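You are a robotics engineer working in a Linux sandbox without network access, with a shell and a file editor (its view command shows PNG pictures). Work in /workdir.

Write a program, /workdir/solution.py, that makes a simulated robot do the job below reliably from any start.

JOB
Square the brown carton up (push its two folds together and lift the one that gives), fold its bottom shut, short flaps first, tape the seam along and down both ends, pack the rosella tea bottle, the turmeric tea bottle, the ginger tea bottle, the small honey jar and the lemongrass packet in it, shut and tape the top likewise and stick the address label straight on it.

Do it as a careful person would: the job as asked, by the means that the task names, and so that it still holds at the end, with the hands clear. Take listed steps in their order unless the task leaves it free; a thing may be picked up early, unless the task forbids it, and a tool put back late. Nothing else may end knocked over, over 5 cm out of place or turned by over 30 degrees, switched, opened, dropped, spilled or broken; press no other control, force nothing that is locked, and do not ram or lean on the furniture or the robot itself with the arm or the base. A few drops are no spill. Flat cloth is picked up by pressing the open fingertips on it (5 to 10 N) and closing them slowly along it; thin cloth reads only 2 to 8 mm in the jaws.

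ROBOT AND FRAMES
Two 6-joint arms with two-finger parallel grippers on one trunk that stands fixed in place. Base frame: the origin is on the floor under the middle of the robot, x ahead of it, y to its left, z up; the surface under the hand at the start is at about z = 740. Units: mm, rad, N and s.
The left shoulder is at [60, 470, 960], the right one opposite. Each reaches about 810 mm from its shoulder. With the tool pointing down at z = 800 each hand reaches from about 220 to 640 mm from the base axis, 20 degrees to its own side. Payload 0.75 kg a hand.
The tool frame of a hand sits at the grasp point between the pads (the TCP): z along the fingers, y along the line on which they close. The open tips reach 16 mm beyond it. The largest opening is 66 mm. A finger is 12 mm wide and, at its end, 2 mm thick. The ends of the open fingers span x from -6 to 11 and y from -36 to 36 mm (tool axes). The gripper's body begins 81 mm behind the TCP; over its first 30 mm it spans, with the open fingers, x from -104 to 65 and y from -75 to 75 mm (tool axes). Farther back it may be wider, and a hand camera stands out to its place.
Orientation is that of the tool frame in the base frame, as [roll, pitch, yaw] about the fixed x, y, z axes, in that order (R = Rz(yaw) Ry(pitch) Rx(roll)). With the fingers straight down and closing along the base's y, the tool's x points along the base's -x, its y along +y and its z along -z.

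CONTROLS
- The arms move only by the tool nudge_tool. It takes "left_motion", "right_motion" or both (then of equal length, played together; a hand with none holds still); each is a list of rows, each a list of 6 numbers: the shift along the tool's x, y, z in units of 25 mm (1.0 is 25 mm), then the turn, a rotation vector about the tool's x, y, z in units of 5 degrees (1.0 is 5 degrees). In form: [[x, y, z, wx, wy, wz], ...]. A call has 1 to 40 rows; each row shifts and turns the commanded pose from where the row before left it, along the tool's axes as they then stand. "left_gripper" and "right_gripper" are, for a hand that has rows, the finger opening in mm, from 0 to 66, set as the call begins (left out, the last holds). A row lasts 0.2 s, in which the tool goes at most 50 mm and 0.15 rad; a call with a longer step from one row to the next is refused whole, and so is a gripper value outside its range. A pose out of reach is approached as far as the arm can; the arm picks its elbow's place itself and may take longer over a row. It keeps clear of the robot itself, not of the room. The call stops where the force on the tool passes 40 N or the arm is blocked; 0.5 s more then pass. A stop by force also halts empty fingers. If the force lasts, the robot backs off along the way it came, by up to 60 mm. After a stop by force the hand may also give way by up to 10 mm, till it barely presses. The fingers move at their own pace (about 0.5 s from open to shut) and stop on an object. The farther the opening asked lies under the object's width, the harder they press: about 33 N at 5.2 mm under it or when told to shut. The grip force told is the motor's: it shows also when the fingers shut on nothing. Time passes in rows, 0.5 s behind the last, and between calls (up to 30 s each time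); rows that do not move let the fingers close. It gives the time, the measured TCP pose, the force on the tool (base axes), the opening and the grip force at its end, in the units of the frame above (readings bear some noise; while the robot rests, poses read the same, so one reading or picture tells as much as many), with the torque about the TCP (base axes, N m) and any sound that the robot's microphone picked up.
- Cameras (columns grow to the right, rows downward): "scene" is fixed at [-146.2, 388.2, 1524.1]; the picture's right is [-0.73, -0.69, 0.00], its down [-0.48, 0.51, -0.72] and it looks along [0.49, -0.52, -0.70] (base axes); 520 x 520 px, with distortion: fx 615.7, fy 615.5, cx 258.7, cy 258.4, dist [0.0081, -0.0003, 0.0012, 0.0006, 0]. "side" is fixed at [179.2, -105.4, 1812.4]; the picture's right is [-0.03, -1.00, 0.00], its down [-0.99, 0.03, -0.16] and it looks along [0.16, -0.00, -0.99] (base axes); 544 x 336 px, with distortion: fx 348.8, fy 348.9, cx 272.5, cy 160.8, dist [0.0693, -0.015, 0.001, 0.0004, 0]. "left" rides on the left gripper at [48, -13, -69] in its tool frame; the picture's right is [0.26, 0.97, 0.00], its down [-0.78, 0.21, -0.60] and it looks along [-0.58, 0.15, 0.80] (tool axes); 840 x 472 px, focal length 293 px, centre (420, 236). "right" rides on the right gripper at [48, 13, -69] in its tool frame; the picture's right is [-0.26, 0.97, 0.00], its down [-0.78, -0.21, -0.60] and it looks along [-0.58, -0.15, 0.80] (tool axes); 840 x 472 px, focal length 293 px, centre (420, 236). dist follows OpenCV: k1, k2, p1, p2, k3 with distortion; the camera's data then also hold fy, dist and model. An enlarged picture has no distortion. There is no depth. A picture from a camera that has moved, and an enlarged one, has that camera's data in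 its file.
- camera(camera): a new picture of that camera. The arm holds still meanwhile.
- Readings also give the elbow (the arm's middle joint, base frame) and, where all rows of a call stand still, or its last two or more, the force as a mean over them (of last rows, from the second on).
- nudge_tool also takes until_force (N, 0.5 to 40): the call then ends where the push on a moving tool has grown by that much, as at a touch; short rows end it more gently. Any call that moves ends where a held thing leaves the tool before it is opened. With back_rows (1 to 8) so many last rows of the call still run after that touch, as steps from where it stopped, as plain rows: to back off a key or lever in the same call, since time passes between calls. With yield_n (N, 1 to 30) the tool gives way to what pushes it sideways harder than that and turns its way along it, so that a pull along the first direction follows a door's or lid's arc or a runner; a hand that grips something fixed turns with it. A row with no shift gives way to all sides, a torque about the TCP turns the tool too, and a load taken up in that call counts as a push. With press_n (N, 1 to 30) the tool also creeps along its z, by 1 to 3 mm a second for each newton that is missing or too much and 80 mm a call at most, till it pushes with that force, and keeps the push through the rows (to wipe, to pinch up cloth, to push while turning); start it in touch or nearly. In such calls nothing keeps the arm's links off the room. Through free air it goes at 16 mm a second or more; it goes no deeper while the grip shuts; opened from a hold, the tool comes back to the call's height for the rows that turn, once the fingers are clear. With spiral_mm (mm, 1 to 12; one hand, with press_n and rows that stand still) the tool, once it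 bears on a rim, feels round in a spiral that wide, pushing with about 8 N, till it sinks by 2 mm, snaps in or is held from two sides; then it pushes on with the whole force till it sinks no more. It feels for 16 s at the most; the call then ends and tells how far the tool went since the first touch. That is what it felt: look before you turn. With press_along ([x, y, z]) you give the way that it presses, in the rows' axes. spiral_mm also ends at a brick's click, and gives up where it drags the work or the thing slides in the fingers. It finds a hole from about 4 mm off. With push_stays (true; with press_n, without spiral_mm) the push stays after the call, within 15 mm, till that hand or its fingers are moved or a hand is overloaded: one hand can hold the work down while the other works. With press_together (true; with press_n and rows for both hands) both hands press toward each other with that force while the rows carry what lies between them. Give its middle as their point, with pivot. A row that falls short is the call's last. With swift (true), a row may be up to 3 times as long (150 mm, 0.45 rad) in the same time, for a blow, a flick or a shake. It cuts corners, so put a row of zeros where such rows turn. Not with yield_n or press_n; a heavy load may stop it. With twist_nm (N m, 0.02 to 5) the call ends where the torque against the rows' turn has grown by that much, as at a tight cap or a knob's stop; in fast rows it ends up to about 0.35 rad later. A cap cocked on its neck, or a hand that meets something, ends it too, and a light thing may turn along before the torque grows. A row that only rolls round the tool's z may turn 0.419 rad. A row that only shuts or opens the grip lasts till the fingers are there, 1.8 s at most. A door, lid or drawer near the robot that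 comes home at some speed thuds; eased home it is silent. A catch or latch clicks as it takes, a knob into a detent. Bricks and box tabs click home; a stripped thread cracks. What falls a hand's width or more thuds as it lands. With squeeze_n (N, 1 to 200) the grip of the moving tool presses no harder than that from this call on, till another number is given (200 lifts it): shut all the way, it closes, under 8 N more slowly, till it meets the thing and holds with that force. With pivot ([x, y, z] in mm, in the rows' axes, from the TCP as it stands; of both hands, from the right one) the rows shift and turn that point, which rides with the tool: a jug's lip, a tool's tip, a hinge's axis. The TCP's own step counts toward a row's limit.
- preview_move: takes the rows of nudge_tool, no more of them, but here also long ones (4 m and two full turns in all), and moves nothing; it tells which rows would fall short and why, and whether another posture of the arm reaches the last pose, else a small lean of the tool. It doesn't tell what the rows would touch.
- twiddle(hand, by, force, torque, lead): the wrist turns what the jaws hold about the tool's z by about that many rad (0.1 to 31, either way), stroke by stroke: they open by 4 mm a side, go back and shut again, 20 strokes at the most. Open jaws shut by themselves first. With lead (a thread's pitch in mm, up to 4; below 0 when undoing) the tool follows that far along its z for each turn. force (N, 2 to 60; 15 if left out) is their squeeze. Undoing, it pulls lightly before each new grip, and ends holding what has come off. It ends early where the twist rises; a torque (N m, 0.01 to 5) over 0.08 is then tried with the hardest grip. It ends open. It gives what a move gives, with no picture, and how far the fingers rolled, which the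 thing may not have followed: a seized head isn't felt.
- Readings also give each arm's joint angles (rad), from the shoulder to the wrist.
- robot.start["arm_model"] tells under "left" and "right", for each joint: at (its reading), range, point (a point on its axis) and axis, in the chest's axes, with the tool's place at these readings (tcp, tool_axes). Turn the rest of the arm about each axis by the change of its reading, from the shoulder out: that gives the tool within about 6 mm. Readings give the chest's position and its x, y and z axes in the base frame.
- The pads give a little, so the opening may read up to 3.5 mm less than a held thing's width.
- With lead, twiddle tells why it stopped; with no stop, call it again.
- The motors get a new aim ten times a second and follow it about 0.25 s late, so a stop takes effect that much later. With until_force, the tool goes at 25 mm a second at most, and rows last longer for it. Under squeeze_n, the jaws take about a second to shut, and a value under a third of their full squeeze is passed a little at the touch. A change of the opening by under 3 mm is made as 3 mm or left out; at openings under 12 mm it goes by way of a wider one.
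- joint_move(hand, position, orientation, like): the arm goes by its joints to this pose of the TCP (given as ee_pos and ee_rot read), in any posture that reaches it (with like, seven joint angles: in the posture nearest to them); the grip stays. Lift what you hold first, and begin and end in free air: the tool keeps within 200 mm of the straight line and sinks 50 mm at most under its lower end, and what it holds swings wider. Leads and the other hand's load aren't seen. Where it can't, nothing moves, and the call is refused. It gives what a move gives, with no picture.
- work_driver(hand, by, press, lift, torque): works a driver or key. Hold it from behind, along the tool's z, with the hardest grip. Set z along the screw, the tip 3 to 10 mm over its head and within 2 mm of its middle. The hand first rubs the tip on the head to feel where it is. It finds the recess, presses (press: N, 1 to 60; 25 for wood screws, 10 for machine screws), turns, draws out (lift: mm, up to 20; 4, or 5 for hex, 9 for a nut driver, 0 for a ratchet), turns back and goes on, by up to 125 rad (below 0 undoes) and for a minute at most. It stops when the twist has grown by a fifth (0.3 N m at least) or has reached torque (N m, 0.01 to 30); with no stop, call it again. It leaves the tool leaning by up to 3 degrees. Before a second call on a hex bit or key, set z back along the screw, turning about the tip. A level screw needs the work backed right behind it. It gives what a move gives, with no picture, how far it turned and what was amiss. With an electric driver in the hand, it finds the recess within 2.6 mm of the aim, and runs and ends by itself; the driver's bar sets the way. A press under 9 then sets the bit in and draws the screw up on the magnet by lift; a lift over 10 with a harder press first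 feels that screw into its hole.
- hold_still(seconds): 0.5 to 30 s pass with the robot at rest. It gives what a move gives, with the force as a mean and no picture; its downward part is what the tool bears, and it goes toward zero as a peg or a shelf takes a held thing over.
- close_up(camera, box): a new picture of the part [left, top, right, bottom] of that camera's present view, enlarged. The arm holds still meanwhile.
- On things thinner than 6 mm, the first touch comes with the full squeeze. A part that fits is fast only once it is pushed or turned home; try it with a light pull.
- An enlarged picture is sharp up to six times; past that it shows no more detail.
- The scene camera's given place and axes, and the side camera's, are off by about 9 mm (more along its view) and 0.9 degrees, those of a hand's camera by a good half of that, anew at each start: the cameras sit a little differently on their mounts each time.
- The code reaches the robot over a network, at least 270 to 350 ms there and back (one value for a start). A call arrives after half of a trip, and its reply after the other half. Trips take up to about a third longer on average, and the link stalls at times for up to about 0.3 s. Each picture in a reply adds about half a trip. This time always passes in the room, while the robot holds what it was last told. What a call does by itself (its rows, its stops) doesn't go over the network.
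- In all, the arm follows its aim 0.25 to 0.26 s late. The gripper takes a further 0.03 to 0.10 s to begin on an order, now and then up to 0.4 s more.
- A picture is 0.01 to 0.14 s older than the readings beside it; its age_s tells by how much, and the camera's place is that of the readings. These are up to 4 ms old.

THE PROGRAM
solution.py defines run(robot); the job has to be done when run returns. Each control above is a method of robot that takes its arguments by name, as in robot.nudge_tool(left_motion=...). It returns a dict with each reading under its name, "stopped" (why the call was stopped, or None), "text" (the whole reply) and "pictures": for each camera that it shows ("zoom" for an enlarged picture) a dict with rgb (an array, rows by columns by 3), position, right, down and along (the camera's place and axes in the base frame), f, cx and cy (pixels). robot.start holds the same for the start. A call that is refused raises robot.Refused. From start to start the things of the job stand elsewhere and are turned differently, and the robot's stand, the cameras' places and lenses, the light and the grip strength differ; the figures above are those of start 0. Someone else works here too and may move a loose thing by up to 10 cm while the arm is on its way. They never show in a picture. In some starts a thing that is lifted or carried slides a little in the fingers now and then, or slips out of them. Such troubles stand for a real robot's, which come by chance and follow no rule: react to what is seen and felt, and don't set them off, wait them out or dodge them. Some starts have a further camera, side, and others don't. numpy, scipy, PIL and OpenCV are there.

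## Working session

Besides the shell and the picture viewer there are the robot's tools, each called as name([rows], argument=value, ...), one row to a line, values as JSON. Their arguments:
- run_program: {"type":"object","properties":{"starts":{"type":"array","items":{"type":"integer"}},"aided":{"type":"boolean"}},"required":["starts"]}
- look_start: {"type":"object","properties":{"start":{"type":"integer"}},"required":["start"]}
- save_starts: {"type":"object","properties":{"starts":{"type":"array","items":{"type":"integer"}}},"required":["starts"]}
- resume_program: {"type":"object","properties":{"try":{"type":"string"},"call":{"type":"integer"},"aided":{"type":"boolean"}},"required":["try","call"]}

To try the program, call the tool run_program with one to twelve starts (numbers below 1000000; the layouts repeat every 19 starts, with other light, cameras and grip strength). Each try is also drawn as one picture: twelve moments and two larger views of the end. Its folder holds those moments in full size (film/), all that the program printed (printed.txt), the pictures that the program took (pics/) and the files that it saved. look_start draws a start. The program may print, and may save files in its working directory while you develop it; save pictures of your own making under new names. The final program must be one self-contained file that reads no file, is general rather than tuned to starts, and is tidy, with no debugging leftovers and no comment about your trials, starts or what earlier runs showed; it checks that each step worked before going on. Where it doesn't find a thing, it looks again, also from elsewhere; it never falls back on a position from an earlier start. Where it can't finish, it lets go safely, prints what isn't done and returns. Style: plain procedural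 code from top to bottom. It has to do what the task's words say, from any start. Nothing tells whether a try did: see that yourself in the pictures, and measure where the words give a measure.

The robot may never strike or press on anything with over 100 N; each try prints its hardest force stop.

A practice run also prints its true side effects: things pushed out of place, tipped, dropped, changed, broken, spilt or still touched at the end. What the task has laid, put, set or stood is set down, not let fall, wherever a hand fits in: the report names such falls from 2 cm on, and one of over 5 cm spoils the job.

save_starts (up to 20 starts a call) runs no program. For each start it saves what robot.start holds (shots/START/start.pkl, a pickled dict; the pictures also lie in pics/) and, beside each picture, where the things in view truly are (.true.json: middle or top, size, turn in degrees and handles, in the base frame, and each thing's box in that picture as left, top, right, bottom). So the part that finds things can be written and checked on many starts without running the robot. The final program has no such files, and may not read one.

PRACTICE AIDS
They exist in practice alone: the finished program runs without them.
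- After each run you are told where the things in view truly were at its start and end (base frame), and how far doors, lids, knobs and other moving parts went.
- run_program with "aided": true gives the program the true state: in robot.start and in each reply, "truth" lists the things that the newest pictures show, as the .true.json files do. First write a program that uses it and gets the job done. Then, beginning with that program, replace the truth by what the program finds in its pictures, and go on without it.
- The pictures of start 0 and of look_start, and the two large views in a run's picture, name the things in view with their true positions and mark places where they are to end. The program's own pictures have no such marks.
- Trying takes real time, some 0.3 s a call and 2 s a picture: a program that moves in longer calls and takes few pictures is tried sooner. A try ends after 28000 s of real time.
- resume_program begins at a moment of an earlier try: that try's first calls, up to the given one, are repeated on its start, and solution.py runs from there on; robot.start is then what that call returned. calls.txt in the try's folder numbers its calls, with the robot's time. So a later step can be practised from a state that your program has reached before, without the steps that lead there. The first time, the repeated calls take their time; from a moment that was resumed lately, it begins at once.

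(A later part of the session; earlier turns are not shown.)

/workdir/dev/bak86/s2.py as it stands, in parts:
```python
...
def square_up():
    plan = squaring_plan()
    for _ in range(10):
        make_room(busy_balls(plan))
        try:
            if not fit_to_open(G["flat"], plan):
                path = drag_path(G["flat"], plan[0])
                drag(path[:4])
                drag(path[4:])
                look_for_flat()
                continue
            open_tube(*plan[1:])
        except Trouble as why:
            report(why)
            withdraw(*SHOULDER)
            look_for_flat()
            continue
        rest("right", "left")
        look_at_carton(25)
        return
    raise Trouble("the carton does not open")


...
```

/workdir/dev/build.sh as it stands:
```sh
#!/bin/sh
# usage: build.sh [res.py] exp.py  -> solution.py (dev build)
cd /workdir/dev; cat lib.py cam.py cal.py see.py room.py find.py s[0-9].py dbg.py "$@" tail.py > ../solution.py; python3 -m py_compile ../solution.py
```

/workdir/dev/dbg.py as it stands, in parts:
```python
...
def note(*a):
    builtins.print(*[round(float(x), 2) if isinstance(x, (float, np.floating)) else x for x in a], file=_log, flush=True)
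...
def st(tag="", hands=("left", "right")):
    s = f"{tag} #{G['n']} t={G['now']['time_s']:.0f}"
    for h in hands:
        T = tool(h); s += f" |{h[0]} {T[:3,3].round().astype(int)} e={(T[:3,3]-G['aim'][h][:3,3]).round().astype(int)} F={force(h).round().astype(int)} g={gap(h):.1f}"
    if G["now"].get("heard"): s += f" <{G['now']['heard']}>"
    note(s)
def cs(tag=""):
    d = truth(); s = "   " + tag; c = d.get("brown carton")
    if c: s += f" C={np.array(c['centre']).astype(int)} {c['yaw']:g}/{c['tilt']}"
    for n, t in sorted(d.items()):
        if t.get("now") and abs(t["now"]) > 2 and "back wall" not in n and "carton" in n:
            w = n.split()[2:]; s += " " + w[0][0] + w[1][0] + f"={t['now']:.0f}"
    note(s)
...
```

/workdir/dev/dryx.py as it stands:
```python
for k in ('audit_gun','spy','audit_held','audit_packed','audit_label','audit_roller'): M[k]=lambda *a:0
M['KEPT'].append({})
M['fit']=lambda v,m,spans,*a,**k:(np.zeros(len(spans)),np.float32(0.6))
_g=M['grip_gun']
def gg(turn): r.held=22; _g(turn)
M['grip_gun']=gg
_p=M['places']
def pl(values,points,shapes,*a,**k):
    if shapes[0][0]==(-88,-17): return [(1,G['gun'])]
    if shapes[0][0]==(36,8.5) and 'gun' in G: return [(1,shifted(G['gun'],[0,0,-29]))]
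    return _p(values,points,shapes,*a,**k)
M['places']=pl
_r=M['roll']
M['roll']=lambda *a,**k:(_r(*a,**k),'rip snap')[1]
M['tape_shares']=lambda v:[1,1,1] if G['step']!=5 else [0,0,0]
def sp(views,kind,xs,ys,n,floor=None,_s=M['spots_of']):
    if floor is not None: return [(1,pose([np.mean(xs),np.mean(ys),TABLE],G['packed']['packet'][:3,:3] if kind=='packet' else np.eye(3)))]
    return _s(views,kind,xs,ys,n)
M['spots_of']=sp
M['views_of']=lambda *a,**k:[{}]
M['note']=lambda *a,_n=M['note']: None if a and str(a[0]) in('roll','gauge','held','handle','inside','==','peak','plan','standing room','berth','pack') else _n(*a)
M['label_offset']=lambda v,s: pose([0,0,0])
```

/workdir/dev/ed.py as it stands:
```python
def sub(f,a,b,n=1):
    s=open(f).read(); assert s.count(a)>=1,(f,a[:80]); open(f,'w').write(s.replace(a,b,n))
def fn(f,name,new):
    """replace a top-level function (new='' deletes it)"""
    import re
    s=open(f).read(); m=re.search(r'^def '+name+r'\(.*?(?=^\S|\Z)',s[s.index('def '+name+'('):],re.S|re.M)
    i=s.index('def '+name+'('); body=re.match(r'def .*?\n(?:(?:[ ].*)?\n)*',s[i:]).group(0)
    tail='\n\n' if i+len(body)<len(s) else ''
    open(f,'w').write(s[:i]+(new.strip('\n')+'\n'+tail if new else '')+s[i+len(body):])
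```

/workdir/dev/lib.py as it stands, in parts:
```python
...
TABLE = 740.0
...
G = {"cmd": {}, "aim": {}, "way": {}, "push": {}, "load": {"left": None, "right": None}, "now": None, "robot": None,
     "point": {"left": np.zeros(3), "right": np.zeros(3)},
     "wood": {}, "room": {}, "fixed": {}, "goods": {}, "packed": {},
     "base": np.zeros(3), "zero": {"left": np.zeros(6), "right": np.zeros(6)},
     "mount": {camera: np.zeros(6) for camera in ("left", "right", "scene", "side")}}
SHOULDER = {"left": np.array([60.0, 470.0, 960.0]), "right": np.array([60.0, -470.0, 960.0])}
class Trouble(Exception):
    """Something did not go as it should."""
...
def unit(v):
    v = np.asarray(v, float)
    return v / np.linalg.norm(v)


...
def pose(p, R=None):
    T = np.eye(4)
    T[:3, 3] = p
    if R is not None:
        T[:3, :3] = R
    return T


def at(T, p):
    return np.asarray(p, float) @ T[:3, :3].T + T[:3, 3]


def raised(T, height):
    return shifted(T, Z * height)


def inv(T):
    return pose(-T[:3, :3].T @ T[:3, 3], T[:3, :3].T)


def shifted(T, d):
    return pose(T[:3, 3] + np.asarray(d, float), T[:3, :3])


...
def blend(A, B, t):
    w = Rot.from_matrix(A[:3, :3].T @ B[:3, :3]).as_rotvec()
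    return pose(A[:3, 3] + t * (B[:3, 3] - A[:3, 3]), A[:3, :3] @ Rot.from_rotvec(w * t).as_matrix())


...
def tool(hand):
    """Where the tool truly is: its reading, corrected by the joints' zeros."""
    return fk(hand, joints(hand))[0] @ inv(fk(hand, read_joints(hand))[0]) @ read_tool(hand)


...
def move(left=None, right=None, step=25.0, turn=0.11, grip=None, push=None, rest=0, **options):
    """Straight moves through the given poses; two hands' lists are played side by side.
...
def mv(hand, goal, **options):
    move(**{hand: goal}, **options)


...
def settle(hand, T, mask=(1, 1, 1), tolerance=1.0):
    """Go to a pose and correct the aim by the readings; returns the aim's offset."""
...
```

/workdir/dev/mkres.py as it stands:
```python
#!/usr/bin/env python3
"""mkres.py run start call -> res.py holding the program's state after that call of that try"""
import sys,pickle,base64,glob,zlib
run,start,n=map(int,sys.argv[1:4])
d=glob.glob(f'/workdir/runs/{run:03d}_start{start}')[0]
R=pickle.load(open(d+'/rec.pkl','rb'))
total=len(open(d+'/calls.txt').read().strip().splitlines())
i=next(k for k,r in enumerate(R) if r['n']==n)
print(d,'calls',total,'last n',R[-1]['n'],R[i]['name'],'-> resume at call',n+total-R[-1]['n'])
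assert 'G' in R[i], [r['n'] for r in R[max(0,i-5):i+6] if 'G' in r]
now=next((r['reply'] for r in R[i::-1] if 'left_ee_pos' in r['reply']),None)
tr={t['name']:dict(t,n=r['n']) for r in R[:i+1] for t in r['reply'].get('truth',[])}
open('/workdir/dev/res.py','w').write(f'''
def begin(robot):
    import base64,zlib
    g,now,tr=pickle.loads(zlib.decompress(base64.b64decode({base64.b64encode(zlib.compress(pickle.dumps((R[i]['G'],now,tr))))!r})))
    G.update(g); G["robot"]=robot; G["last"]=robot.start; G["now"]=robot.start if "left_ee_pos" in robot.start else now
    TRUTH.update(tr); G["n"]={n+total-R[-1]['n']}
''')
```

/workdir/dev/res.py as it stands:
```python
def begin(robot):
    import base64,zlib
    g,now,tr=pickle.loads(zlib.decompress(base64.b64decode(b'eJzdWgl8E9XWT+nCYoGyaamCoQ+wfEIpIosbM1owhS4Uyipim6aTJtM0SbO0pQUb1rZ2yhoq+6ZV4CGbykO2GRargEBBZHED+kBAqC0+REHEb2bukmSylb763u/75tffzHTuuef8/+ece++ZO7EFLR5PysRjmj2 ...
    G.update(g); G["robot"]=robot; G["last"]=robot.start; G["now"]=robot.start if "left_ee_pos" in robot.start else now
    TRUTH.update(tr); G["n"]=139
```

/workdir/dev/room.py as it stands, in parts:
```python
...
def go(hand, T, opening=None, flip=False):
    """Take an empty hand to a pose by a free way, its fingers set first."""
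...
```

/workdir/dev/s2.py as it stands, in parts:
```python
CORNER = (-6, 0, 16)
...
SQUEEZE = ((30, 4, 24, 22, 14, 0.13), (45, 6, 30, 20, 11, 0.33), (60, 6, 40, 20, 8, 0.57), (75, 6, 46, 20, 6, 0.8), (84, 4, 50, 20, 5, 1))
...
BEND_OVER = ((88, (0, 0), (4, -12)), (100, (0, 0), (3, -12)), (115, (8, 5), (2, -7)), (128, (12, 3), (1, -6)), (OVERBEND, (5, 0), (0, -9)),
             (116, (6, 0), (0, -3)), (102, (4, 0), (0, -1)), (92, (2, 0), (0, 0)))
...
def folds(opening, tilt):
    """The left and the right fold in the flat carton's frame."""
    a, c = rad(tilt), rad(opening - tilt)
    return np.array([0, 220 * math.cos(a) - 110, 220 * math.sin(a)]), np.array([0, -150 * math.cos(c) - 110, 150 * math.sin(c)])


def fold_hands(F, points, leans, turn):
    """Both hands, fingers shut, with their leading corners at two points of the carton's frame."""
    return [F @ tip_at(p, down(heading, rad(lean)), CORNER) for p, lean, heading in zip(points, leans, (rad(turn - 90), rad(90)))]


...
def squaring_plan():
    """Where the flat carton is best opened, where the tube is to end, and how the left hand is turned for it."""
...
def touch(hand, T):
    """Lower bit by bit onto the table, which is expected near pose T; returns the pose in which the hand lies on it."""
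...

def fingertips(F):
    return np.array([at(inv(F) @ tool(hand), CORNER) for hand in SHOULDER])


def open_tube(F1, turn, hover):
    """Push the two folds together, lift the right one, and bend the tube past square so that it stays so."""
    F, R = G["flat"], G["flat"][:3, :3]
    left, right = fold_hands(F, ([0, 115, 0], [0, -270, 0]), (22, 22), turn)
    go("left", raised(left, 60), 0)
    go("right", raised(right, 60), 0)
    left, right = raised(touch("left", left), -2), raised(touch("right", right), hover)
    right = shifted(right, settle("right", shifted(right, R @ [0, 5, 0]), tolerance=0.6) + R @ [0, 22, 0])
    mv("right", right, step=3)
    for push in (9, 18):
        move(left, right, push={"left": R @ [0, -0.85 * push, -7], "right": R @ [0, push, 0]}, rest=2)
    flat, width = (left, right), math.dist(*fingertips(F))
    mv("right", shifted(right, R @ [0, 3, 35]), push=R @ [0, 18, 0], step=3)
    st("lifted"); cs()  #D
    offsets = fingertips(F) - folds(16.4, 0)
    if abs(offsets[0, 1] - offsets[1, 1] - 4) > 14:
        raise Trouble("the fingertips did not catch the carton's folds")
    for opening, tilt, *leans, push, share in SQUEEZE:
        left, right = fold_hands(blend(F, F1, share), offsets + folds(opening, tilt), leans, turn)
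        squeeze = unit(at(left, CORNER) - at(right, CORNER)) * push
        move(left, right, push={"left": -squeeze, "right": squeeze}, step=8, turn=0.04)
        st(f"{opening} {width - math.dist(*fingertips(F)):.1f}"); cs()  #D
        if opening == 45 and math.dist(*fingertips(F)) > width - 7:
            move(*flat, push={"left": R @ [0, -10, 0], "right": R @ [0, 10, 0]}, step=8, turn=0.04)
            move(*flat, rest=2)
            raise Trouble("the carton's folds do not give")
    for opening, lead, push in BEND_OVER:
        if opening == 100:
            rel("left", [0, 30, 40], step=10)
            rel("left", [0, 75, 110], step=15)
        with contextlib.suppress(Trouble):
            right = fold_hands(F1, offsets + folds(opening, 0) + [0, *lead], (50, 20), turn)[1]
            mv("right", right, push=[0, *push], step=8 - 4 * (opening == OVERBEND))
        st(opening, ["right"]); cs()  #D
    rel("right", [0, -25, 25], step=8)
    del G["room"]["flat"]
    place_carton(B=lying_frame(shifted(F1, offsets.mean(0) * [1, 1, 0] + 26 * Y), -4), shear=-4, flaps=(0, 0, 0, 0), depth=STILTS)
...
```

```bash
cd /workdir/dev; cp bak86/s2.py s2.py; python3 - <<'EOF'
from ed import *
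s=open("s2.py").read()
a=s.index("def open_tube("); b=s.index("    for opening, lead, push in BEND_OVER:")
s=s[:a]+'''def fingertips(F):
    return np.array([at(inv(F) @ tool(hand), CORNER) for hand in SHOULDER])


def press_folds(turn):
    """Take the flat carton between the fingertips; the right one has to bear on the edge of the lower layer, not under it."""
    F, R = G["flat"], G["flat"][:3, :3]
    left, right = fold_hands(F, ([0, 115, 0], [0, -270, 0]), (12, 22), turn)
    go("left", raised(left, 60), 0)
    go("right", raised(right, 60), 0)
    left, level = raised(touch("left", left), -2), raised(touch("right", right), 3)
    right = shifted(level, settle("right", shifted(level, R @ [0, 5, 0]), tolerance=0.6) + R @ [0, 22, 0])
    for _ in range(4):
        mv("right", right, step=3)
        for push in (9, 18):
            move(left, right, push={"left": R @ [0, -0.85 * push, -7], "right": R @ [0, push, 0]}, rest=2)
        miss = (level - tool("right"))[2, 3]
        note("fold miss", miss)  #D
        if abs(miss) < 1.3:
            return left, right
        move(left, right, push={"left": -7 * Z}, rest=2)
        right = raised(right, 0.8 * miss)
        mv("right", shifted(right, R @ [0, -22, 0]), step=3)
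    raise Trouble("the right fingertip does not keep its height")


def open_tube(F1, turn):
    """Push the two folds together, lift the right one, and bend the tube past square so that it stays so."""
    F, R = G["flat"], G["flat"][:3, :3]
    flat = press_folds(turn)
    width = math.dist(*fingertips(F))
    mv("right", shifted(flat[1], R @ [0, 3, 35]), push=R @ [0, 18, 0], step=3)
    st("lifted"); cs()  #D
    offsets = fingertips(F) - folds(16.4, 0)
    if abs(offsets[0, 1] - offsets[1, 1] - 4) > 14:
        raise Trouble("the fingertips did not catch the carton's folds")
    for opening, tilt, *leans, push, share in SQUEEZE:
        left, right = fold_hands(blend(F, F1, share), offsets + folds(opening, tilt), leans, turn)
        squeeze = unit(at(left, CORNER) - at(right, CORNER)) * push
        move(left, right, push={"left": -squeeze, "right": squeeze}, step=8, turn=0.04)
        st(f"{opening} {width - math.dist(*fingertips(F)):.1f}"); cs()  #D
        if opening == 45 and math.dist(*fingertips(F)) > width - 7:
            move(*flat, push={"left": R @ [0, -10, 0], "right": R @ [0, 10, 0]}, step=8, turn=0.04)
            move(*flat, rest=2)
            raise Trouble("the carton's folds do not give")
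'''+s[b:]
open("s2.py","w").write(s)
sub("s2.py", '''    plan = squaring_plan()
    for _ in range(10):
''', '''    plan = squaring_plan()
    for _ in range(12):
''')
EOF
./mkres.py 91 34 254 || ./mkres.py 91 34 259; grep -n "" ../runs/091_start34/calls.txt | sed -n 250,268p | cut -c1-140
```

```text
/workdir/runs/091_start34 calls 427 last n 427 joint_move -> resume at call 254
250:250 484.2 s joint_move
251:251 485.9 s joint_move
252:252 486.2 s camera
253:253 489.7 s nudge_tool
254:254 491.4 s joint_move
255:255 493.2 s joint_move
256:256 494.8 s joint_move
257:257 496.4 s joint_move
258:258 496.8 s camera
259:259 502.6 s joint_move
260:260 504.3 s joint_move
261:261 506.3 s nudge_tool
262:262 508.0 s joint_move
263:263 509.7 s joint_move
264:264 511.9 s nudge_tool
265:265 513.9 s joint_move
266:266 515.4 s nudge_tool
267:267 516.9 s nudge_tool
268:268 518.1 s nudge_tool
```

```bash
cd /workdir/dev; ./mkres.py 86 34 114; cat > e46.py <<'EOF'


def run(robot):
    begin(robot); G["step"] = 1
    open_tube(pose([337, -240, TABLE]), 0)
EOF
./build.sh res.py e46.py && echo ok
```

```text
/workdir/runs/086_start34 calls 171 last n 171 nudge_tool -> resume at call 114
ok
```

resume_program(try="086_start34", call=114, aided=true)

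```text
start 34: the program ran to its end; ended at 338 s after 47 calls; force stops 0; side effects: none; picture: runs/092_start34/film.png
truly, at the start (base frame, mm): brown carton middle [330.0, -158.0, 742.0], turned -72.0 degrees; rosella tea bottle middle [213.0, 267.0, 795.0], turned -152.0 degrees; brown carton inside top [273.0, -176.0, 818.0], turned -72.0 degrees; turmeric tea bottle middle [267.0, 160.0, 795.0], turned -93.0 degrees; ginger tea bottle middle [346.0, 287.0, 795.0], turned -87.0 degrees; small honey jar middle [223.0, 55.0, 772.0], turned -60.0 degrees; lemongrass packet middle [336.0, 165.0, 770.0], turned 77.0 degrees; address label middle [446.0, 137.0, 815.0], turned -89.0 degrees; brown carton left wall middle [319.0, -125.0, 748.0], turned to 2.0 degrees (shut 90.0, open 0.0); brown carton left bottom flap middle [224.0, -155.0, 748.0], turned to 0.0 degrees (shut 90.0, open 0.0); brown carton front bottom flap middle [231.0, -190.0, 742.0], turned to 0.0 degrees (shut 90.0, open 0.0); brown carton left top flap middle [414.0, -94.0, 748.0], turned to 0.0 degrees (shut 90.0, open 0.0); brown carton front top flap middle [429.0, -126.0, 742.0], turned to 0.0 degrees (shut 90.0, open 0.0); brown carton back wall middle [376.0, -300.0, 751.0], turned to 178.0 degrees (shut 90.0, open 0.0); label feeder middle [472.0, 137.0, 777.0], turned -89.0 degrees; brown carton back bottom flap middle [277.0, -333.0, 751.0], turned to 0.0 degrees (shut 90.0, open 0.0)
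truly, at the end (base frame, mm): brown carton middle [348.0, -217.0, 742.0], turned -90.0 degrees; rosella tea bottle middle [213.0, 267.0, 795.0], turned -152.0 degrees; brown carton inside top [288.0, -217.0, 818.0], turned -90.0 degrees; turmeric tea bottle middle [267.0, 160.0, 795.0], turned -93.0 degrees; ginger tea bottle middle [346.0, 287.0, 795.0], turned -87.0 degrees; small honey jar middle [223.0, 55.0, 772.0], turned -60.0 degrees; lemongrass packet middle [336.0, 165.0, 770.0], turned 77.0 degrees; address label middle [446.0, 137.0, 815.0], turned -89.0 degrees; brown carton right wall middle [349.0, -336.0, 818.0], turned to 84.2 degrees (shut 90.0, open 0.0); brown carton back wall middle [348.0, -232.0, 895.0], turned to 95.8 degrees (shut 90.0, open 0.0); brown carton right bottom flap middle [249.0, -337.0, 818.0], turned to 0.5 degrees (shut 90.0, open 0.0); brown carton left wall middle [347.0, -113.0, 819.0], turned to 84.2 degrees (shut 90.0, open 0.0); brown carton right top flap middle [449.0, -336.0, 818.0], turned to 0.0 degrees (shut 90.0, open 0.0); brown carton back bottom flap middle [244.0, -233.0, 895.0], turned to -0.0 degrees (shut 90.0, open 0.0); brown carton left bottom flap middle [247.0, -113.0, 819.0], turned to -0.0 degrees (shut 90.0, open 0.0); brown carton back top flap middle [452.0, -231.0, 895.0], turned to -0.9 degrees (shut 90.0, open 0.0)
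truly, parts that move: brown carton left wall turns from 90 (shut) to 0 (open) degrees: 2 at the start, 2 to 135 on the way, 84.2 at the end; brown carton left bottom flap turns from 90 (shut) to 0 (open) degrees: 0 at the start, 0 to 0 on the way, -0 at the end; brown carton front bottom flap turns from 90 (shut) to 0 (open) degrees: 0 at the start, 0 to 0.4 on the way, 0.4 at the end; brown carton left top flap turns from 90 (shut) to 0 (open) degrees: 0 at the start, 0 to 0 on the way, 0 at the end; brown carton front top flap turns from 90 (shut) to 0 (open) degrees: 0 at the start, 0 to 0 on the way, 0 at the end; brown carton back wall turns from 90 (shut) to 0 (open) degrees: 178 at the start, 45 to 178 on the way, 95.8 at the end; brown carton back bottom flap turns from 90 (shut) to 0 (open) degrees: 0 at the start, -0.1 to 0 on the way, -0 at the end; brown carton right wall turns from 90 (shut) to 0 (open) degrees: 2 at the start, 2 to 135 on the way, 84.2 at the end
```

```bash
cd /workdir/dev; ./lj 092 34 | cut -c1-220
```

```text
## 092_start34
touch -1 2.7 #127 |l [376 15 757] e=[-1 -2 4] g=0.0
touch 1 5.8 #134 |r [367 -389 758] e=[0 0 5] g=0.0
fold miss 1.58
fold miss -1.13
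lifted #145 |l [375 18 757] e=[-3 1 2] g=0.0 |r [365 -360 798] e=[-3 5 1] g=0.0 C=[374 -98 742] -91.1/0 lw=16 rw=16
30 8.0 #146 |l [369 7 757] e=[0 5 -14] g=0.0 |r [360 -364 821] e=[-1 4 0] g=0.0 C=[370 -111 742] -91.1/0 lw=25 rw=25
45 19.9 #147 |l [360 -18 760] e=[-2 5 -17] g=0.0 |r [355 -373 850] e=[0 3 0] g=0.0 C=[361 -138 744] -90.1/1 lw=39 rw=39
60 44.0 #148 |l [357 -50 773] e=[6 3 0] g=0.0 |r [348 -378 878] e=[0 1 0] g=0.0 C=[359 -172 752] -91.1/5 lw=58 rw=58
75 71.3 #149 |l [346 -80 774] e=[4 3 2] g=0.0 |r [341 -374 898] e=[0 2 2] g=0.0 C=[356 -203 753] -90.1/6 lw=75 rw=75
84 89.3 #150 |l [338 -106 766] e=[4 2 3] g=0.0 |r [335 -372 906] e=[1 2 3] g=0.0 C=[349 -230 750] -89.1/4 lw=85 rw=85
88 #151 |r [334 -350 909] e=[0 3 3] g=0.0 C=[349 -231 751] -89.1/5 lw=94 rw=94
100 #154 |r [334 -316 906] e=[0 6 3] g=0.0 C=[350 -231 742] -89.1/0 lw=102 rw=102
115 #155 |r [332 -276 893] e=[-2 1 -4] g=0.0 C=[349 -230 742] -89.1/0 lw=118 rw=118
128 #156 |r [331 -246 873] e=[-4 -2 -4] g=0.0 C=[349 -228 742] -89.1/0 lw=132 rw=132
136 #157 |r [334 -238 867] e=[0 -3 7] g=0.0 C=[351 -226 742] -89.1/0 lw=135 rw=135
116 #158 |r [335 -278 889] e=[1 -1 -2] g=0.0 C=[351 -220 742] -90.1/0 lw=116 rw=116
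102 #159 |r [335 -312 904] e=[0 1 1] g=0.0 C=[351 -219 742] -90.1/0 lw=101 rw=101
92 #160 |r [335 -340 906] e=[0 1 0] g=0.0 C=[351 -219 742] -90.1/0 lw=90 rw=90
END 161 338 MB 86
```

```bash
cd /workdir/dev; sed -i 's/right = raised(right, 0.8 \* miss)/right = raised(right, miss \/ 2)/' s2.py; cat e0.py | wc -c; ./build.sh e0.py; (./dry2.py 0 1 2 3 4 5 6 7 8 > /tmp/d1.txt 2>&1 & ./dry2.py 9 10 11 12 13 14 15 16 17 18 > /tmp/d2.txt 2>&1; wait); cat /tmp/d1.txt /tmp/d2.txt | grep -E "##|TROUB|FAIL|CRASH|DRY|END|Error" | cut -c1-200
```

```text
1
## 0 cpu 26
END 752 1863 MB 110
## 1 cpu 29
END 785 1951 MB 152
## 2 cpu 29
END 791 1953 MB 175
## 3 cpu 28
END 756 1887 MB 175
## 4 cpu 28
END 776 1929 MB 175
## 5 cpu 30
END 803 1988 MB 175
## 6 cpu 28
END 780 1925 MB 175
## 7 cpu 31
END 774 1938 MB 176
## 8 cpu 30
END 809 1995 MB 178
## 9 cpu 26
END 779 1936 MB 110
## 10 cpu 29
END 776 1935 MB 153
## 11 cpu 29
END 773 1924 MB 175
## 12 cpu 28
END 767 1908 MB 175
## 13 cpu 29
END 805 1992 MB 175
## 14 cpu 28
END 760 1892 MB 176
## 15 cpu 30
END 816 2022 MB 177
## 16 cpu 29
END 763 1896 MB 177
## 17 cpu 27
END 775 1936 MB 177
## 18 cpu 29
END 778 1932 MB 177
```

```bash
cd /workdir/dev; mkdir -p bak93 && cp lib.py cam.py cal.py see.py room.py find.py s[0-9].py bak93/; cat final.py; ./final.py; wc ../solution.py; grep -nE "note\(|st\(f?\"|cs\(|truth|audit|spy\(|keep\(|#D|open\(|pickle" ../solution.py | head -20; sed -n 1,40p ../solution.py; tail -60 ../solution.py
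```

```text
#!/usr/bin/env python3
"""final.py [out]: the tidy single file"""
import re,sys,ast,builtins
HEAD='''"""Set up a carton, pack it, tape it shut and label it.

The hands' cameras first correct the arms' readings. Each step then finds its things in the pictures, plans its moves
in a model of the room, and checks by sight, touch or sound that it worked; STEPS, at the end, lists them in order.
Lengths are in mm and forces in N; a pose or frame is a 4 x 4 matrix in the base frame.
"""
'''
PARTS=[('lib',None),('cam','Cameras'),('cal','Correcting the readings'),('see','Colours and outlines'),('room','The room, and ways through it'),('find','Finding the things'),
 ('s1','Surveying the table, and handling the goods'),('s2','Squaring the carton up'),('s3','Folding the flaps'),('s4','Taping'),('s5','Turning over and packing'),('s6','The label, and the job as a whole')]
out=HEAD
for f,title in PARTS:
    t=''.join(l for l in open(f'/workdir/dev/{f}.py') if not l.rstrip().endswith('#D')).strip('\n')+'\n'
    out+=(f'\n\n# ---- {title} ----\n\n' + ('\n' if t.startswith('def ') else '') if title else '')+t
tree=ast.parse(out)
top=set()
for n in tree.body:
    if isinstance(n,(ast.FunctionDef,ast.ClassDef)):
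        assert n.name not in top,n.name; top.add(n.name)
    elif isinstance(n,(ast.Import,ast.ImportFrom)): top|={a.asname or a.name for a in n.names}
    else: top|={m.id for m in ast.walk(n) if isinstance(m,ast.Name) and isinstance(m.ctx,ast.Store)}
loads={m.id for m in ast.walk(tree) if isinstance(m,ast.Name) and isinstance(m.ctx,ast.Load)}
print('unused:',sorted(top-loads-{'run'}))
for n in tree.body:
    if isinstance(n,ast.FunctionDef):
        st={m.id for m in ast.walk(n) if isinstance(m,ast.Name) and not isinstance(m.ctx,ast.Load)}|{m.arg for m in ast.walk(n) if isinstance(m,ast.arg)}|{m.name for m in ast.walk(n) if isinstance(m,(ast.FunctionDef,ast.ExceptHandler)) and m.name}
        ld={m.id for m in ast.walk(n) if isinstance(m,ast.Name) and isinstance(m.ctx,ast.Load)}
        und=ld-st-top-set(dir(builtins)); un=st-ld-{'_',n.name}
        if und or un: print(n.name,'undefined',und,'unused',un)
open(sys.argv[1] if len(sys.argv)>1 else '/workdir/solution.py','w').write(out)
print(len(out.splitlines()),'lines, longest',max(map(len,out.splitlines())))
unused: []
find_flat undefined set() unused {'x'}
pinned undefined set() unused {'x'}
hand_over_spots undefined set() unused {'found'}
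2481 lines, longest 153
  2481  15812 112764 ../solution.py
940:def in_the_open(points):
951:    found = [T for _, T in spots_of(views, kind, xs, ys, 8) if in_the_open(T[:3, 3])][:number]
956:        for _, T in places(filled(views, points, carton_panels()), points, [((0, 0), size[:2] - r, r)], yaws, number, in_the_open(points)):
1479:    path = [] if fit_to_open(F, plan) else drag_path(F, F0)
1486:def fit_to_open(F, plan):
1619:            if not fit_to_open(G["flat"], plan):
1631:        rest("right", "left")
1642:    rest("right")
1666:        rest("left")
1841:                    rest("left")
1845:            rest("left")
1918:    rest("right")
2096:    rest("left")
2196:        rest("left")
2259:    rest("left")
2312:            rest("left")
2445:    rest("left")
"""Set up a carton, pack it, tape it shut and label it.

The hands' cameras first correct the arms' readings. Each step then finds its things in the pictures, plans its moves
in a model of the room, and checks by sight, touch or sound that it worked; STEPS, at the end, lists them in order.
Lengths are in mm and forces in N; a pose or frame is a 4 x 4 matrix in the base frame.
"""
import contextlib
import itertools
import math
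import numpy as np
import cv2
from scipy.spatial.transform import Rotation as Rot

TABLE = 740.0
X, Y, Z = np.eye(3)
rad = math.radians
deg = math.degrees
G = {"cmd": {}, "aim": {}, "way": {}, "push": {}, "load": {"left": None, "right": None}, "now": None, "robot": None,
     "point": {"left": np.zeros(3), "right": np.zeros(3)},
     "wood": {}, "room": {}, "fixed": {}, "goods": {}, "packed": {},
     "base": np.zeros(3), "zero": {"left": np.zeros(6), "right": np.zeros(6)},
     "mount": {camera: np.zeros(6) for camera in ("left", "right", "scene", "side")}}
SHOULDER = {"left": np.array([60.0, 470.0, 960.0]), "right": np.array([60.0, -470.0, 960.0])}


class Trouble(Exception):
    """Something did not go as it should."""


def report(why):
    print(f"Looking again, because {why}.")


def unit(v):
    v = np.asarray(v, float)
    return v / np.linalg.norm(v)


def rotv(axis, angle):
    return Rot.from_rotvec(unit(axis) * angle).as_matrix()
    press_label(L, -38)
    rel("right", [0, 0, 0], rest=2)
    rel("right", [0, 0, 60], step=10)


def stick_label():
    for _ in range(4):
        rest()
        G["label"] = sought(find_label, "label", views_of(G["label"][:3, 3], 200))
        hold = label_plan()
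        try:
            take_label(*hold)
        except Trouble as why:
            report(why)
            set_grip("left", 24)
            withdraw("left")
            continue
        path = bring_label(*hold[1:])
        if path:
            break
    else:
        raise Trouble("the label does not come off its feeder")
    lay_label(path)
    rest("left")
    views = look_at_carton(10)
    rest()
    T = label_offset(views, LYING)
    if T is None or abs(heading_of(T)) > rad(8):
        raise Trouble("the label does not lie straight on the carton")


def let_go():
    """Lower whatever a hand still holds till it rests on something, open and draw back."""
    for hand in SHOULDER:
        try:
            forget()
            while 1 < gap(hand) < 55 and G["now"][hand + "_grasp_force"] > 3 and (tool(hand) - G["aim"][hand])[2, 3] < 5:
                rel(hand, [0, 0, -8], step=4)
            G["load"][hand] = None
            set_grip(hand, 66, squeeze_n=200)
            withdraw(hand)
            rest(hand)
        except Trouble as why:
            print(f"The {hand} hand stays where it is: {why}.")


STEPS = [("finding the things", survey), ("squaring the carton up", square_up), ("standing it up", stand_up),
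         ("folding the bottom", fold_flaps), ("taping the bottom", tape_seam), ("turning it over", turn_over), ("packing", pack),
         ("folding the top", fold_flaps), ("taping the top", tape_seam), ("sticking the label on", stick_label)]


def run(robot):
    begin(robot)
    for i, (name, step) in enumerate(STEPS):
        try:
            step()
        except Exception as why:
            print(f"Stopped because {why}. Not done: {', '.join(name for name, _ in STEPS[i:])}.")
            return let_go()
    print("The carton is packed, taped and labelled.")
```

```bash
cd /workdir/dev; cat dry2.py | head -70; grep -n "#D" *.py | grep -E "^(lib|cam|cal|see|room|find|s[0-9])\.py" | grep -vE ":\s+(note|st|cs|audit_\w+|keep|spy)\(" | cut -c1-200
```

```text
#!/usr/bin/env python3
"""dry2.py layouts...: kinematic dry run of ../solution.py, finders replaced by the truth"""
import sys,pickle,os,time,numpy as np
sys.path.insert(0,'/workdir/dev')
from lay import things
os.makedirs('/tmp/dry'+sys.argv[1],exist_ok=True); os.chdir('/tmp/dry'+sys.argv[1])
NEAR={1:280,7:240,10:260,11:230,13:270}
def one(s):
    M={}; exec(compile(open('/workdir/solution.py').read(),'solution.py','exec'),M); globals().update({k:v for k,v in M.items() if k not in('things','os','time','sys')})
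    d=things(s); s0=pickle.load(open(f'/workdir/shots/{s}/start.pkl','rb'))
    class R:
        class Refused(Exception): pass
        def __init__(s):
            s.now={k:v for k,v in s0.items() if k!='pictures'}; s.start=dict(s.now)
            s.T={h:pose(s.now[h+'_ee_pos'],Rot.from_euler('xyz',s.now[h+'_ee_rot']).as_matrix()) for h in SHOULDER}
            s.q={h:np.delete(np.array(s.now[h+'_joint angles']),2) for h in SHOULDER}
        def reply(s,dt):
            r=s.now=dict(s.now,stopped=None); r['time_s']+=dt
            for h in SHOULDER:
                T=fk(h,s.q[h])[0]; r[h+'_ee_pos']=list(T[:3,3]); r[h+'_ee_rot']=list(Rot.from_matrix(T[:3,:3]).as_euler('xyz')); r[h+'_joint angles']=list(np.insert(s.q[h],2,0))
            return r
        def nudge_tool(s,**k):
            for h in SHOULDER:
                for row in k.get(h+'_motion',[]):
                    n=len(k[h+'_motion']); row=np.array(row)
                    if np.linalg.norm(row[:3])>2 or np.linalg.norm(row[3:])*rad(5)>0.15: note('DRY: row too long',row)
                    s.T[h]=s.T[h]@pose(row[:3]*25,Rot.from_rotvec(row[3:]*rad(5)).as_matrix())
                    q=follow(h,[s.T[h]],s.q[h],0)
                    if q is None: note('DRY: unreachable',h,s.T[h][:3,3].round())
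                    else: s.q[h]=q[0]
                if h+'_gripper' in k:
                    g=k[h+'_gripper']
                    if g==0 and k.get('squeeze_n',200) in (7.5,22,200) and 'held' in s.__dict__ and s.held: g=s.held; s.held=None
                    elif g==0 and s.now[h+'_finger_gap'] not in (66,) and k.get('squeeze_n') in (3,6,12,200): g=min(s.now[h+'_finger_gap'],3) if k['squeeze_n']!=3 else s.now[h+'_finger_gap']
                    s.now[h+'_finger_gap']=g
            return s.reply(1+0.2*n)
        def joint_move(s,hand,position,orientation,like):
            s.T[hand]=pose(position,Rot.from_euler('xyz',orientation).as_matrix()); s.q[hand]=np.delete(like,2); return s.reply(3)
        def hold_still(s,seconds): return s.reply(seconds)
    r=R()
    M['lag']=lambda *a:np.zeros(6); M['give']=lambda *a:np.zeros(6)
    def calibrate():
        near=NEAR.get(s,185); G['table']={'near':near,'left':420,'far':max(600,d['address label']['centre'][0]+110)}; furnish(near,G['table']['far']); G['room']['unknown']=[]; rest(); return []
    M['calibrate']=calibrate; M['views_of']=lambda *a,**k:[]; M['picture']=lambda *a,**k:{}; M['close_view']=lambda *a,**k:{}; M['keep']=lambda *a:0
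    M['fit_frame']=M['audit_goods']=M['audit_carton']=M['cs']=M['st']=lambda *a,**k:0
    M['chart']=lambda views,c,p:np.zeros(p.shape[:2],np.float32); M['refined']=lambda v,T,*a,**k:(T,0.9)
    def fr(t,dy=0): return pose([*t['centre'][:2],TABLE],Rz(rad(t['yaw']+dy)))
    def places(values,points,shapes,yaws=(0,),number=1,allowed=1):
        c=shapes[0][0]
        if c==(0,-75): return [(1,G['flat'] if 'flat' in G else fr(d.get('brown carton',{'centre':[460 if s==1 else 420,-150 if s==1 else -250],'yaw':-90}),90))]
        if c==(36,8.5): return [(1,fr(d.get('blue tape gun',{'centre':[NEAR.get(s,185)+200,-490],'yaw':10})))]
        return [(1,fr(d['address label'],90))]
    M['places']=places
    def find_goods(views):
        for kind in GOODS:
            for n,t in zip([n for n,T in G['goods'].items() if n.startswith(kind) and T is None],[t for k,t in d.items() if k.endswith(kind)]): stand_good(n,fr(t))
        return G['goods']
    def last_look(hand,kind,T): r.held=GOODS[kind]['widths'][attitude_of(T)]; return T
    M['find_goods']=find_goods; M['last_look']=last_look
    def spots_of(*a): return []
    M['spots_of']=spots_of; M['fit_carton']=lambda *a:0.5
    if os.path.exists('/workdir/dev/dryx.py'): exec(open('/workdir/dev/dryx.py').read(),dict(globals(),M=M,r=r,d=d,s=s))
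    t=time.time(); M['run'](r); print('##',s,'cpu %.0f'%(time.time()-t)); print(''.join(l for l in open('log.txt') if not l.startswith(('flat ','gun ','label ','bottle [','jar [','packet [','last look'))).replace('  ',' '),end='')
for s in map(int,sys.argv[1:]): one(s)
lib.py:147:            G["why"] = (len(out), q.round(2).tolist(), new.round(2).tolist())  #D
s1.py:83:    fit_frame()  #D
s6.py:155:        if i < G.get("step", 0) or i > G.get("until", 99): continue  #D
s6.py:156:        G["step"] = i; note("==", i, name, G["n"], round(G["now"]["time_s"]))  #D
```

run_program(starts=[100,101,102,103,104,105,106,107,108,109,110,111])

```text
start 100: the program ran to its end; ended at 2296 s after 1214 calls; force stops 1, the hardest at 40 N; side effects: none; picture: runs/093_start100/film.png
truly, at the start (base frame, mm): brown carton middle [303.0, -240.0, 742.0], turned -93.0 degrees; rosella tea bottle middle [306.0, 74.0, 795.0], turned 113.0 degrees; brown carton inside top [244.0, -237.0, 818.0], turned -93.0 degrees; turmeric tea bottle middle [214.0, 20.0, 795.0], turned 29.0 degrees; ginger tea bottle middle [246.0, 174.0, 795.0], turned 57.0 degrees; small honey jar middle [311.0, -2.0, 772.0], turned 112.0 degrees; lemongrass packet middle [370.0, 187.0, 770.0], turned 152.0 degrees; address label middle [446.0, -7.0, 815.0], turned -108.0 degrees; label feeder middle [470.0, -15.0, 777.0], turned -108.0 degrees; brown carton left wall middle [305.0, -205.0, 748.0], turned to 2.0 degrees (shut 90.0, open 0.0); brown carton left top flap middle [405.0, -210.0, 748.0], turned to 0.0 degrees (shut 90.0, open 0.0); brown carton left bottom flap middle [205.0, -200.0, 748.0], turned to 0.0 degrees (shut 90.0, open 0.0); brown carton front bottom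 flap middle [199.0, -235.0, 742.0], turned to 0.0 degrees (shut 90.0, open 0.0); brown carton front top flap middle [407.0, -245.0, 742.0], turned to 0.0 degrees (shut 90.0, open 0.0); brown carton back wall middle [296.0, -390.0, 751.0], turned to 178.0 degrees (shut 90.0, open 0.0); brown carton back bottom flap middle [192.0, -385.0, 751.0], turned to 0.0 degrees (shut 90.0, open 0.0)
truly, at the end (base frame, mm): brown carton middle [322.0, -232.0, 807.0], turned 156.0 degrees; rosella tea bottle middle [341.0, -205.0, 799.0], turned -51.0 degrees; brown carton inside top [354.0, -162.0, 748.0], turned 156.0 degrees; turmeric tea bottle middle [355.0, -105.0, 799.0], turned 83.0 degrees; ginger tea bottle middle [337.0, -152.0, 799.0], turned -46.0 degrees; small honey jar middle [385.0, -142.0, 778.0], turned 112.0 degrees; lemongrass packet middle [303.0, -109.0, 777.0], turned 67.0 degrees; address label middle [335.0, -193.0, 876.0], turned -114.0 degrees; brown carton front top flap middle [338.0, -197.0, 873.0], turned to 90.2 degrees (shut 90.0, open 0.0); brown carton left top flap middle [417.0, -192.0, 867.0], turned to 93.0 degrees (shut 90.0, open 0.0); blue tape gun middle [403.0, -612.0, 769.0], turned -2.0 degrees; brown carton left wall middle [453.0, -207.0, 807.0], turned to 87.4 degrees (shut 90.0, open 0.0); brown carton back top flap middle [364.0, -124.0, 873.0], turned to 90.2 degrees (shut 90.0, open 0.0); brown carton right top flap middle [284.0, -129.0, 869.0], turned to 89.9 degrees (shut 90.0, open 0.0); brown carton front bottom flap middle [338.0, -197.0, 742.0], turned to 90.0 degrees (shut 90.0, open 0.0); brown carton left bottom flap middle [417.0, -192.0, 745.0], turned to 89.7 degrees (shut 90.0, open 0.0)
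truly, parts that move: brown carton left wall turns from 90 (shut) to 0 (open) degrees: 2 at the start, 2 to 134.9 on the way, 87.4 at the end; brown carton left top flap turns from 90 (shut) to 0 (open) degrees: 0 at the start, 0 to 166.5 on the way, 93 at the end; brown carton left bottom flap turns from 90 (shut) to 0 (open) degrees: 0 at the start, 0 to 157.2 on the way, 89.7 at the end; brown carton front bottom flap turns from 90 (shut) to 0 (open) degrees: 0 at the start, -2.4 to 90.4 on the way, 90 at the end; brown carton front top flap turns from 90 (shut) to 0 (open) degrees: 0 at the start, -67.7 to 90.4 on the way, 90.2 at the end; brown carton back wall turns from 90 (shut) to 0 (open) degrees: 178 at the start, 45.1 to 178 on the way, 92.6 at the end; brown carton back bottom flap turns from 90 (shut) to 0 (open) degrees: 0 at the start, -8.4 to 90.5 on the way, 90 at the end; brown carton back top flap turns from 90 (shut) to 0 (open) degrees: 0 at the start, -74 to 90.3 on the way, 90.2 at the end
Looking again, because the packet is not where it was.
The carton is packed, taped and labelled.

start 101: the program ran to its end; ended at 2163 s after 1123 calls; force stops 0; side effects: none; picture: runs/093_start101/film.png
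truly, at the start (base frame, mm): brown carton middle [363.0, -175.0, 742.0], turned -90.0 degrees; rosella tea bottle middle [500.0, -28.0, 795.0], turned 103.0 degrees; brown carton inside top [303.0, -175.0, 818.0], turned -90.0 degrees; turmeric tea bottle middle [288.0, 209.0, 795.0], turned 49.0 degrees; ginger tea bottle middle [360.0, 232.0, 795.0], turned -72.0 degrees; small honey jar middle [352.0, -26.0, 772.0], turned -101.0 degrees; lemongrass packet middle [356.0, 114.0, 770.0], turned 95.0 degrees; address label middle [478.0, 75.0, 815.0], turned -90.0 degrees; brown carton left wall middle [363.0, -140.0, 748.0], turned to 2.0 degrees (shut 90.0, open 0.0); brown carton left bottom flap middle [263.0, -140.0, 748.0], turned to 0.0 degrees (shut 90.0, open 0.0); brown carton front bottom flap middle [259.0, -175.0, 742.0], turned to 0.0 degrees (shut 90.0, open 0.0); brown carton left top flap middle [463.0, -140.0, 748.0], turned to 0.0 degrees (shut 90.0, open 0.0); brown carton front top flap middle [467.0, -175.0, 742.0], turned to 0.0 degrees (shut 90.0, open 0.0); brown carton back wall middle [363.0, -325.0, 751.0], turned to 178.0 degrees (shut 90.0, open 0.0); brown carton back bottom flap middle [259.0, -325.0, 751.0], turned to 0.0 degrees (shut 90.0, open 0.0); brown carton right wall middle [363.0, -360.0, 744.0], turned to 2.0 degrees (shut 90.0, open 0.0)
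truly, at the end (base frame, mm): brown carton middle [308.0, -236.0, 807.0], turned 156.0 degrees; rosella tea bottle middle [327.0, -169.0, 799.0], turned -11.0 degrees; brown carton inside top [339.0, -165.0, 748.0], turned 156.0 degrees; turmeric tea bottle middle [344.0, -117.0, 799.0], turned 68.0 degrees; ginger tea bottle middle [330.0, -219.0, 799.0], turned 124.0 degrees; small honey jar middle [373.0, -153.0, 779.0], turned -132.0 degrees; lemongrass packet middle [294.0, -120.0, 777.0], turned 65.0 degrees; address label middle [322.0, -195.0, 875.0], turned -112.0 degrees; brown carton front top flap middle [323.0, -201.0, 873.0], turned to 90.3 degrees (shut 90.0, open 0.0); brown carton left top flap middle [404.0, -195.0, 866.0], turned to 94.1 degrees (shut 90.0, open 0.0); blue tape gun middle [368.0, -569.0, 769.0], turned 11.0 degrees; brown carton left wall middle [440.0, -209.0, 807.0], turned to 88.4 degrees (shut 90.0, open 0.0); brown carton back top flap middle [351.0, -128.0, 873.0], turned to 90.3 degrees (shut 90.0, open 0.0); brown carton right top flap middle [270.0, -134.0, 869.0], turned to 90.0 degrees (shut 90.0, open 0.0); brown carton front bottom flap middle [323.0, -201.0, 742.0], turned to 90.0 degrees (shut 90.0, open 0.0); brown carton left bottom flap middle [404.0, -195.0, 745.0], turned to 89.7 degrees (shut 90.0, open 0.0)
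truly, parts that move: brown carton left wall turns from 90 (shut) to 0 (open) degrees: 2 at the start, 2 to 135 on the way, 88.4 at the end; brown carton left bottom flap turns from 90 (shut) to 0 (open) degrees: 0 at the start, 0 to 163.7 on the way, 89.7 at the end; brown carton front bottom flap turns from 90 (shut) to 0 (open) degrees: 0 at the start, -1.5 to 90.5 on the way, 90 at the end; brown carton left top flap turns from 90 (shut) to 0 (open) degrees: 0 at the start, 0 to 166.8 on the way, 94.1 at the end; brown carton front top flap turns from 90 (shut) to 0 (open) degrees: 0 at the start, -71.2 to 90.4 on the way, 90.3 at the end; brown carton back wall turns from 90 (shut) to 0 (open) degrees: 178 at the start, 45 to 178 on the way, 91.6 at the end; brown carton back bottom flap turns from 90 (shut) to 0 (open) degrees: 0 at the start, -11.8 to 90.5 on the way, 90 at the end; brown carton right wall turns from 90 (shut) to 0 (open) degrees: 2 at the start, 2 to 135 on the way, 88.4 at the end
Looking again, because a move was stopped (stopped in row 6 (right hand): the held thing left the tool; the commanded pose is now the measured one).
The carton is packed, taped and labelled.

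start 102: the program ran to its end; ended at 2356 s after 1198 calls; force stops 0; side effects: none; picture: runs/093_start102/film.png
truly, at the start (base frame, mm): brown carton middle [435.0, -127.0, 742.0], turned -52.0 degrees; rosella tea bottle middle [343.0, 58.0, 795.0], turned -72.0 degrees; brown carton inside top [388.0, -163.0, 818.0], turned -52.0 degrees; turmeric tea bottle middle [323.0, 186.0, 795.0], turned -159.0 degrees; ginger tea bottle middle [353.0, 306.0, 795.0], turned 105.0 degrees; small honey jar middle [450.0, 105.0, 772.0], turned -12.0 degrees; lemongrass packet middle [451.0, 286.0, 770.0], turned -63.0 degrees; address label middle [611.0, 149.0, 815.0], turned -107.0 degrees; brown carton left bottom flap middle [335.0, -160.0, 748.0], turned to 0.0 degrees (shut 90.0, open 0.0); brown carton front bottom flap middle [353.0, -190.0, 742.0], turned to 0.0 degrees (shut 90.0, open 0.0); brown carton left wall middle [414.0, -99.0, 748.0], turned to 2.0 degrees (shut 90.0, open 0.0); brown carton back bottom flap middle [446.0, -309.0, 751.0], turned to 0.0 degrees (shut 90.0, open 0.0); brown carton left top flap middle [493.0, -37.0, 748.0], turned to 0.0 degrees (shut 90.0, open 0.0); label feeder middle [636.0, 141.0, 777.0], turned -107.0 degrees; brown carton back wall middle [528.0, -245.0, 751.0], turned to 178.0 degrees (shut 90.0, open 0.0); brown carton front top flap middle [517.0, -63.0, 742.0], turned to 0.0 degrees (shut 90.0, open 0.0)
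truly, at the end (base frame, mm): brown carton middle [334.0, -227.0, 807.0], turned 157.0 degrees; rosella tea bottle middle [368.0, -98.0, 799.0], turned -53.0 degrees; brown carton inside top [364.0, -156.0, 748.0], turned 157.0 degrees; turmeric tea bottle middle [353.0, -154.0, 799.0], turned 172.0 degrees; ginger tea bottle middle [355.0, -201.0, 799.0], turned -53.0 degrees; small honey jar middle [396.0, -138.0, 778.0], turned -5.0 degrees; lemongrass packet middle [316.0, -100.0, 777.0], turned -113.0 degrees; address label middle [351.0, -190.0, 875.0], turned -114.0 degrees; brown carton front top flap middle [349.0, -192.0, 873.0], turned to 90.2 degrees (shut 90.0, open 0.0); brown carton left top flap middle [428.0, -185.0, 866.0], turned to 94.4 degrees (shut 90.0, open 0.0); blue tape gun middle [528.0, -478.0, 769.0], turned 3.0 degrees; brown carton left wall middle [464.0, -198.0, 807.0], turned to 87.4 degrees (shut 90.0, open 0.0); brown carton back top flap middle [372.0, -118.0, 873.0], turned to 90.3 degrees (shut 90.0, open 0.0); brown carton right top flap middle [293.0, -125.0, 869.0], turned to 90.0 degrees (shut 90.0, open 0.0); brown carton front bottom flap middle [349.0, -192.0, 742.0], turned to 90.0 degrees (shut 90.0, open 0.0); brown carton left bottom flap middle [428.0, -185.0, 745.0], turned to 89.7 degrees (shut 90.0, open 0.0)
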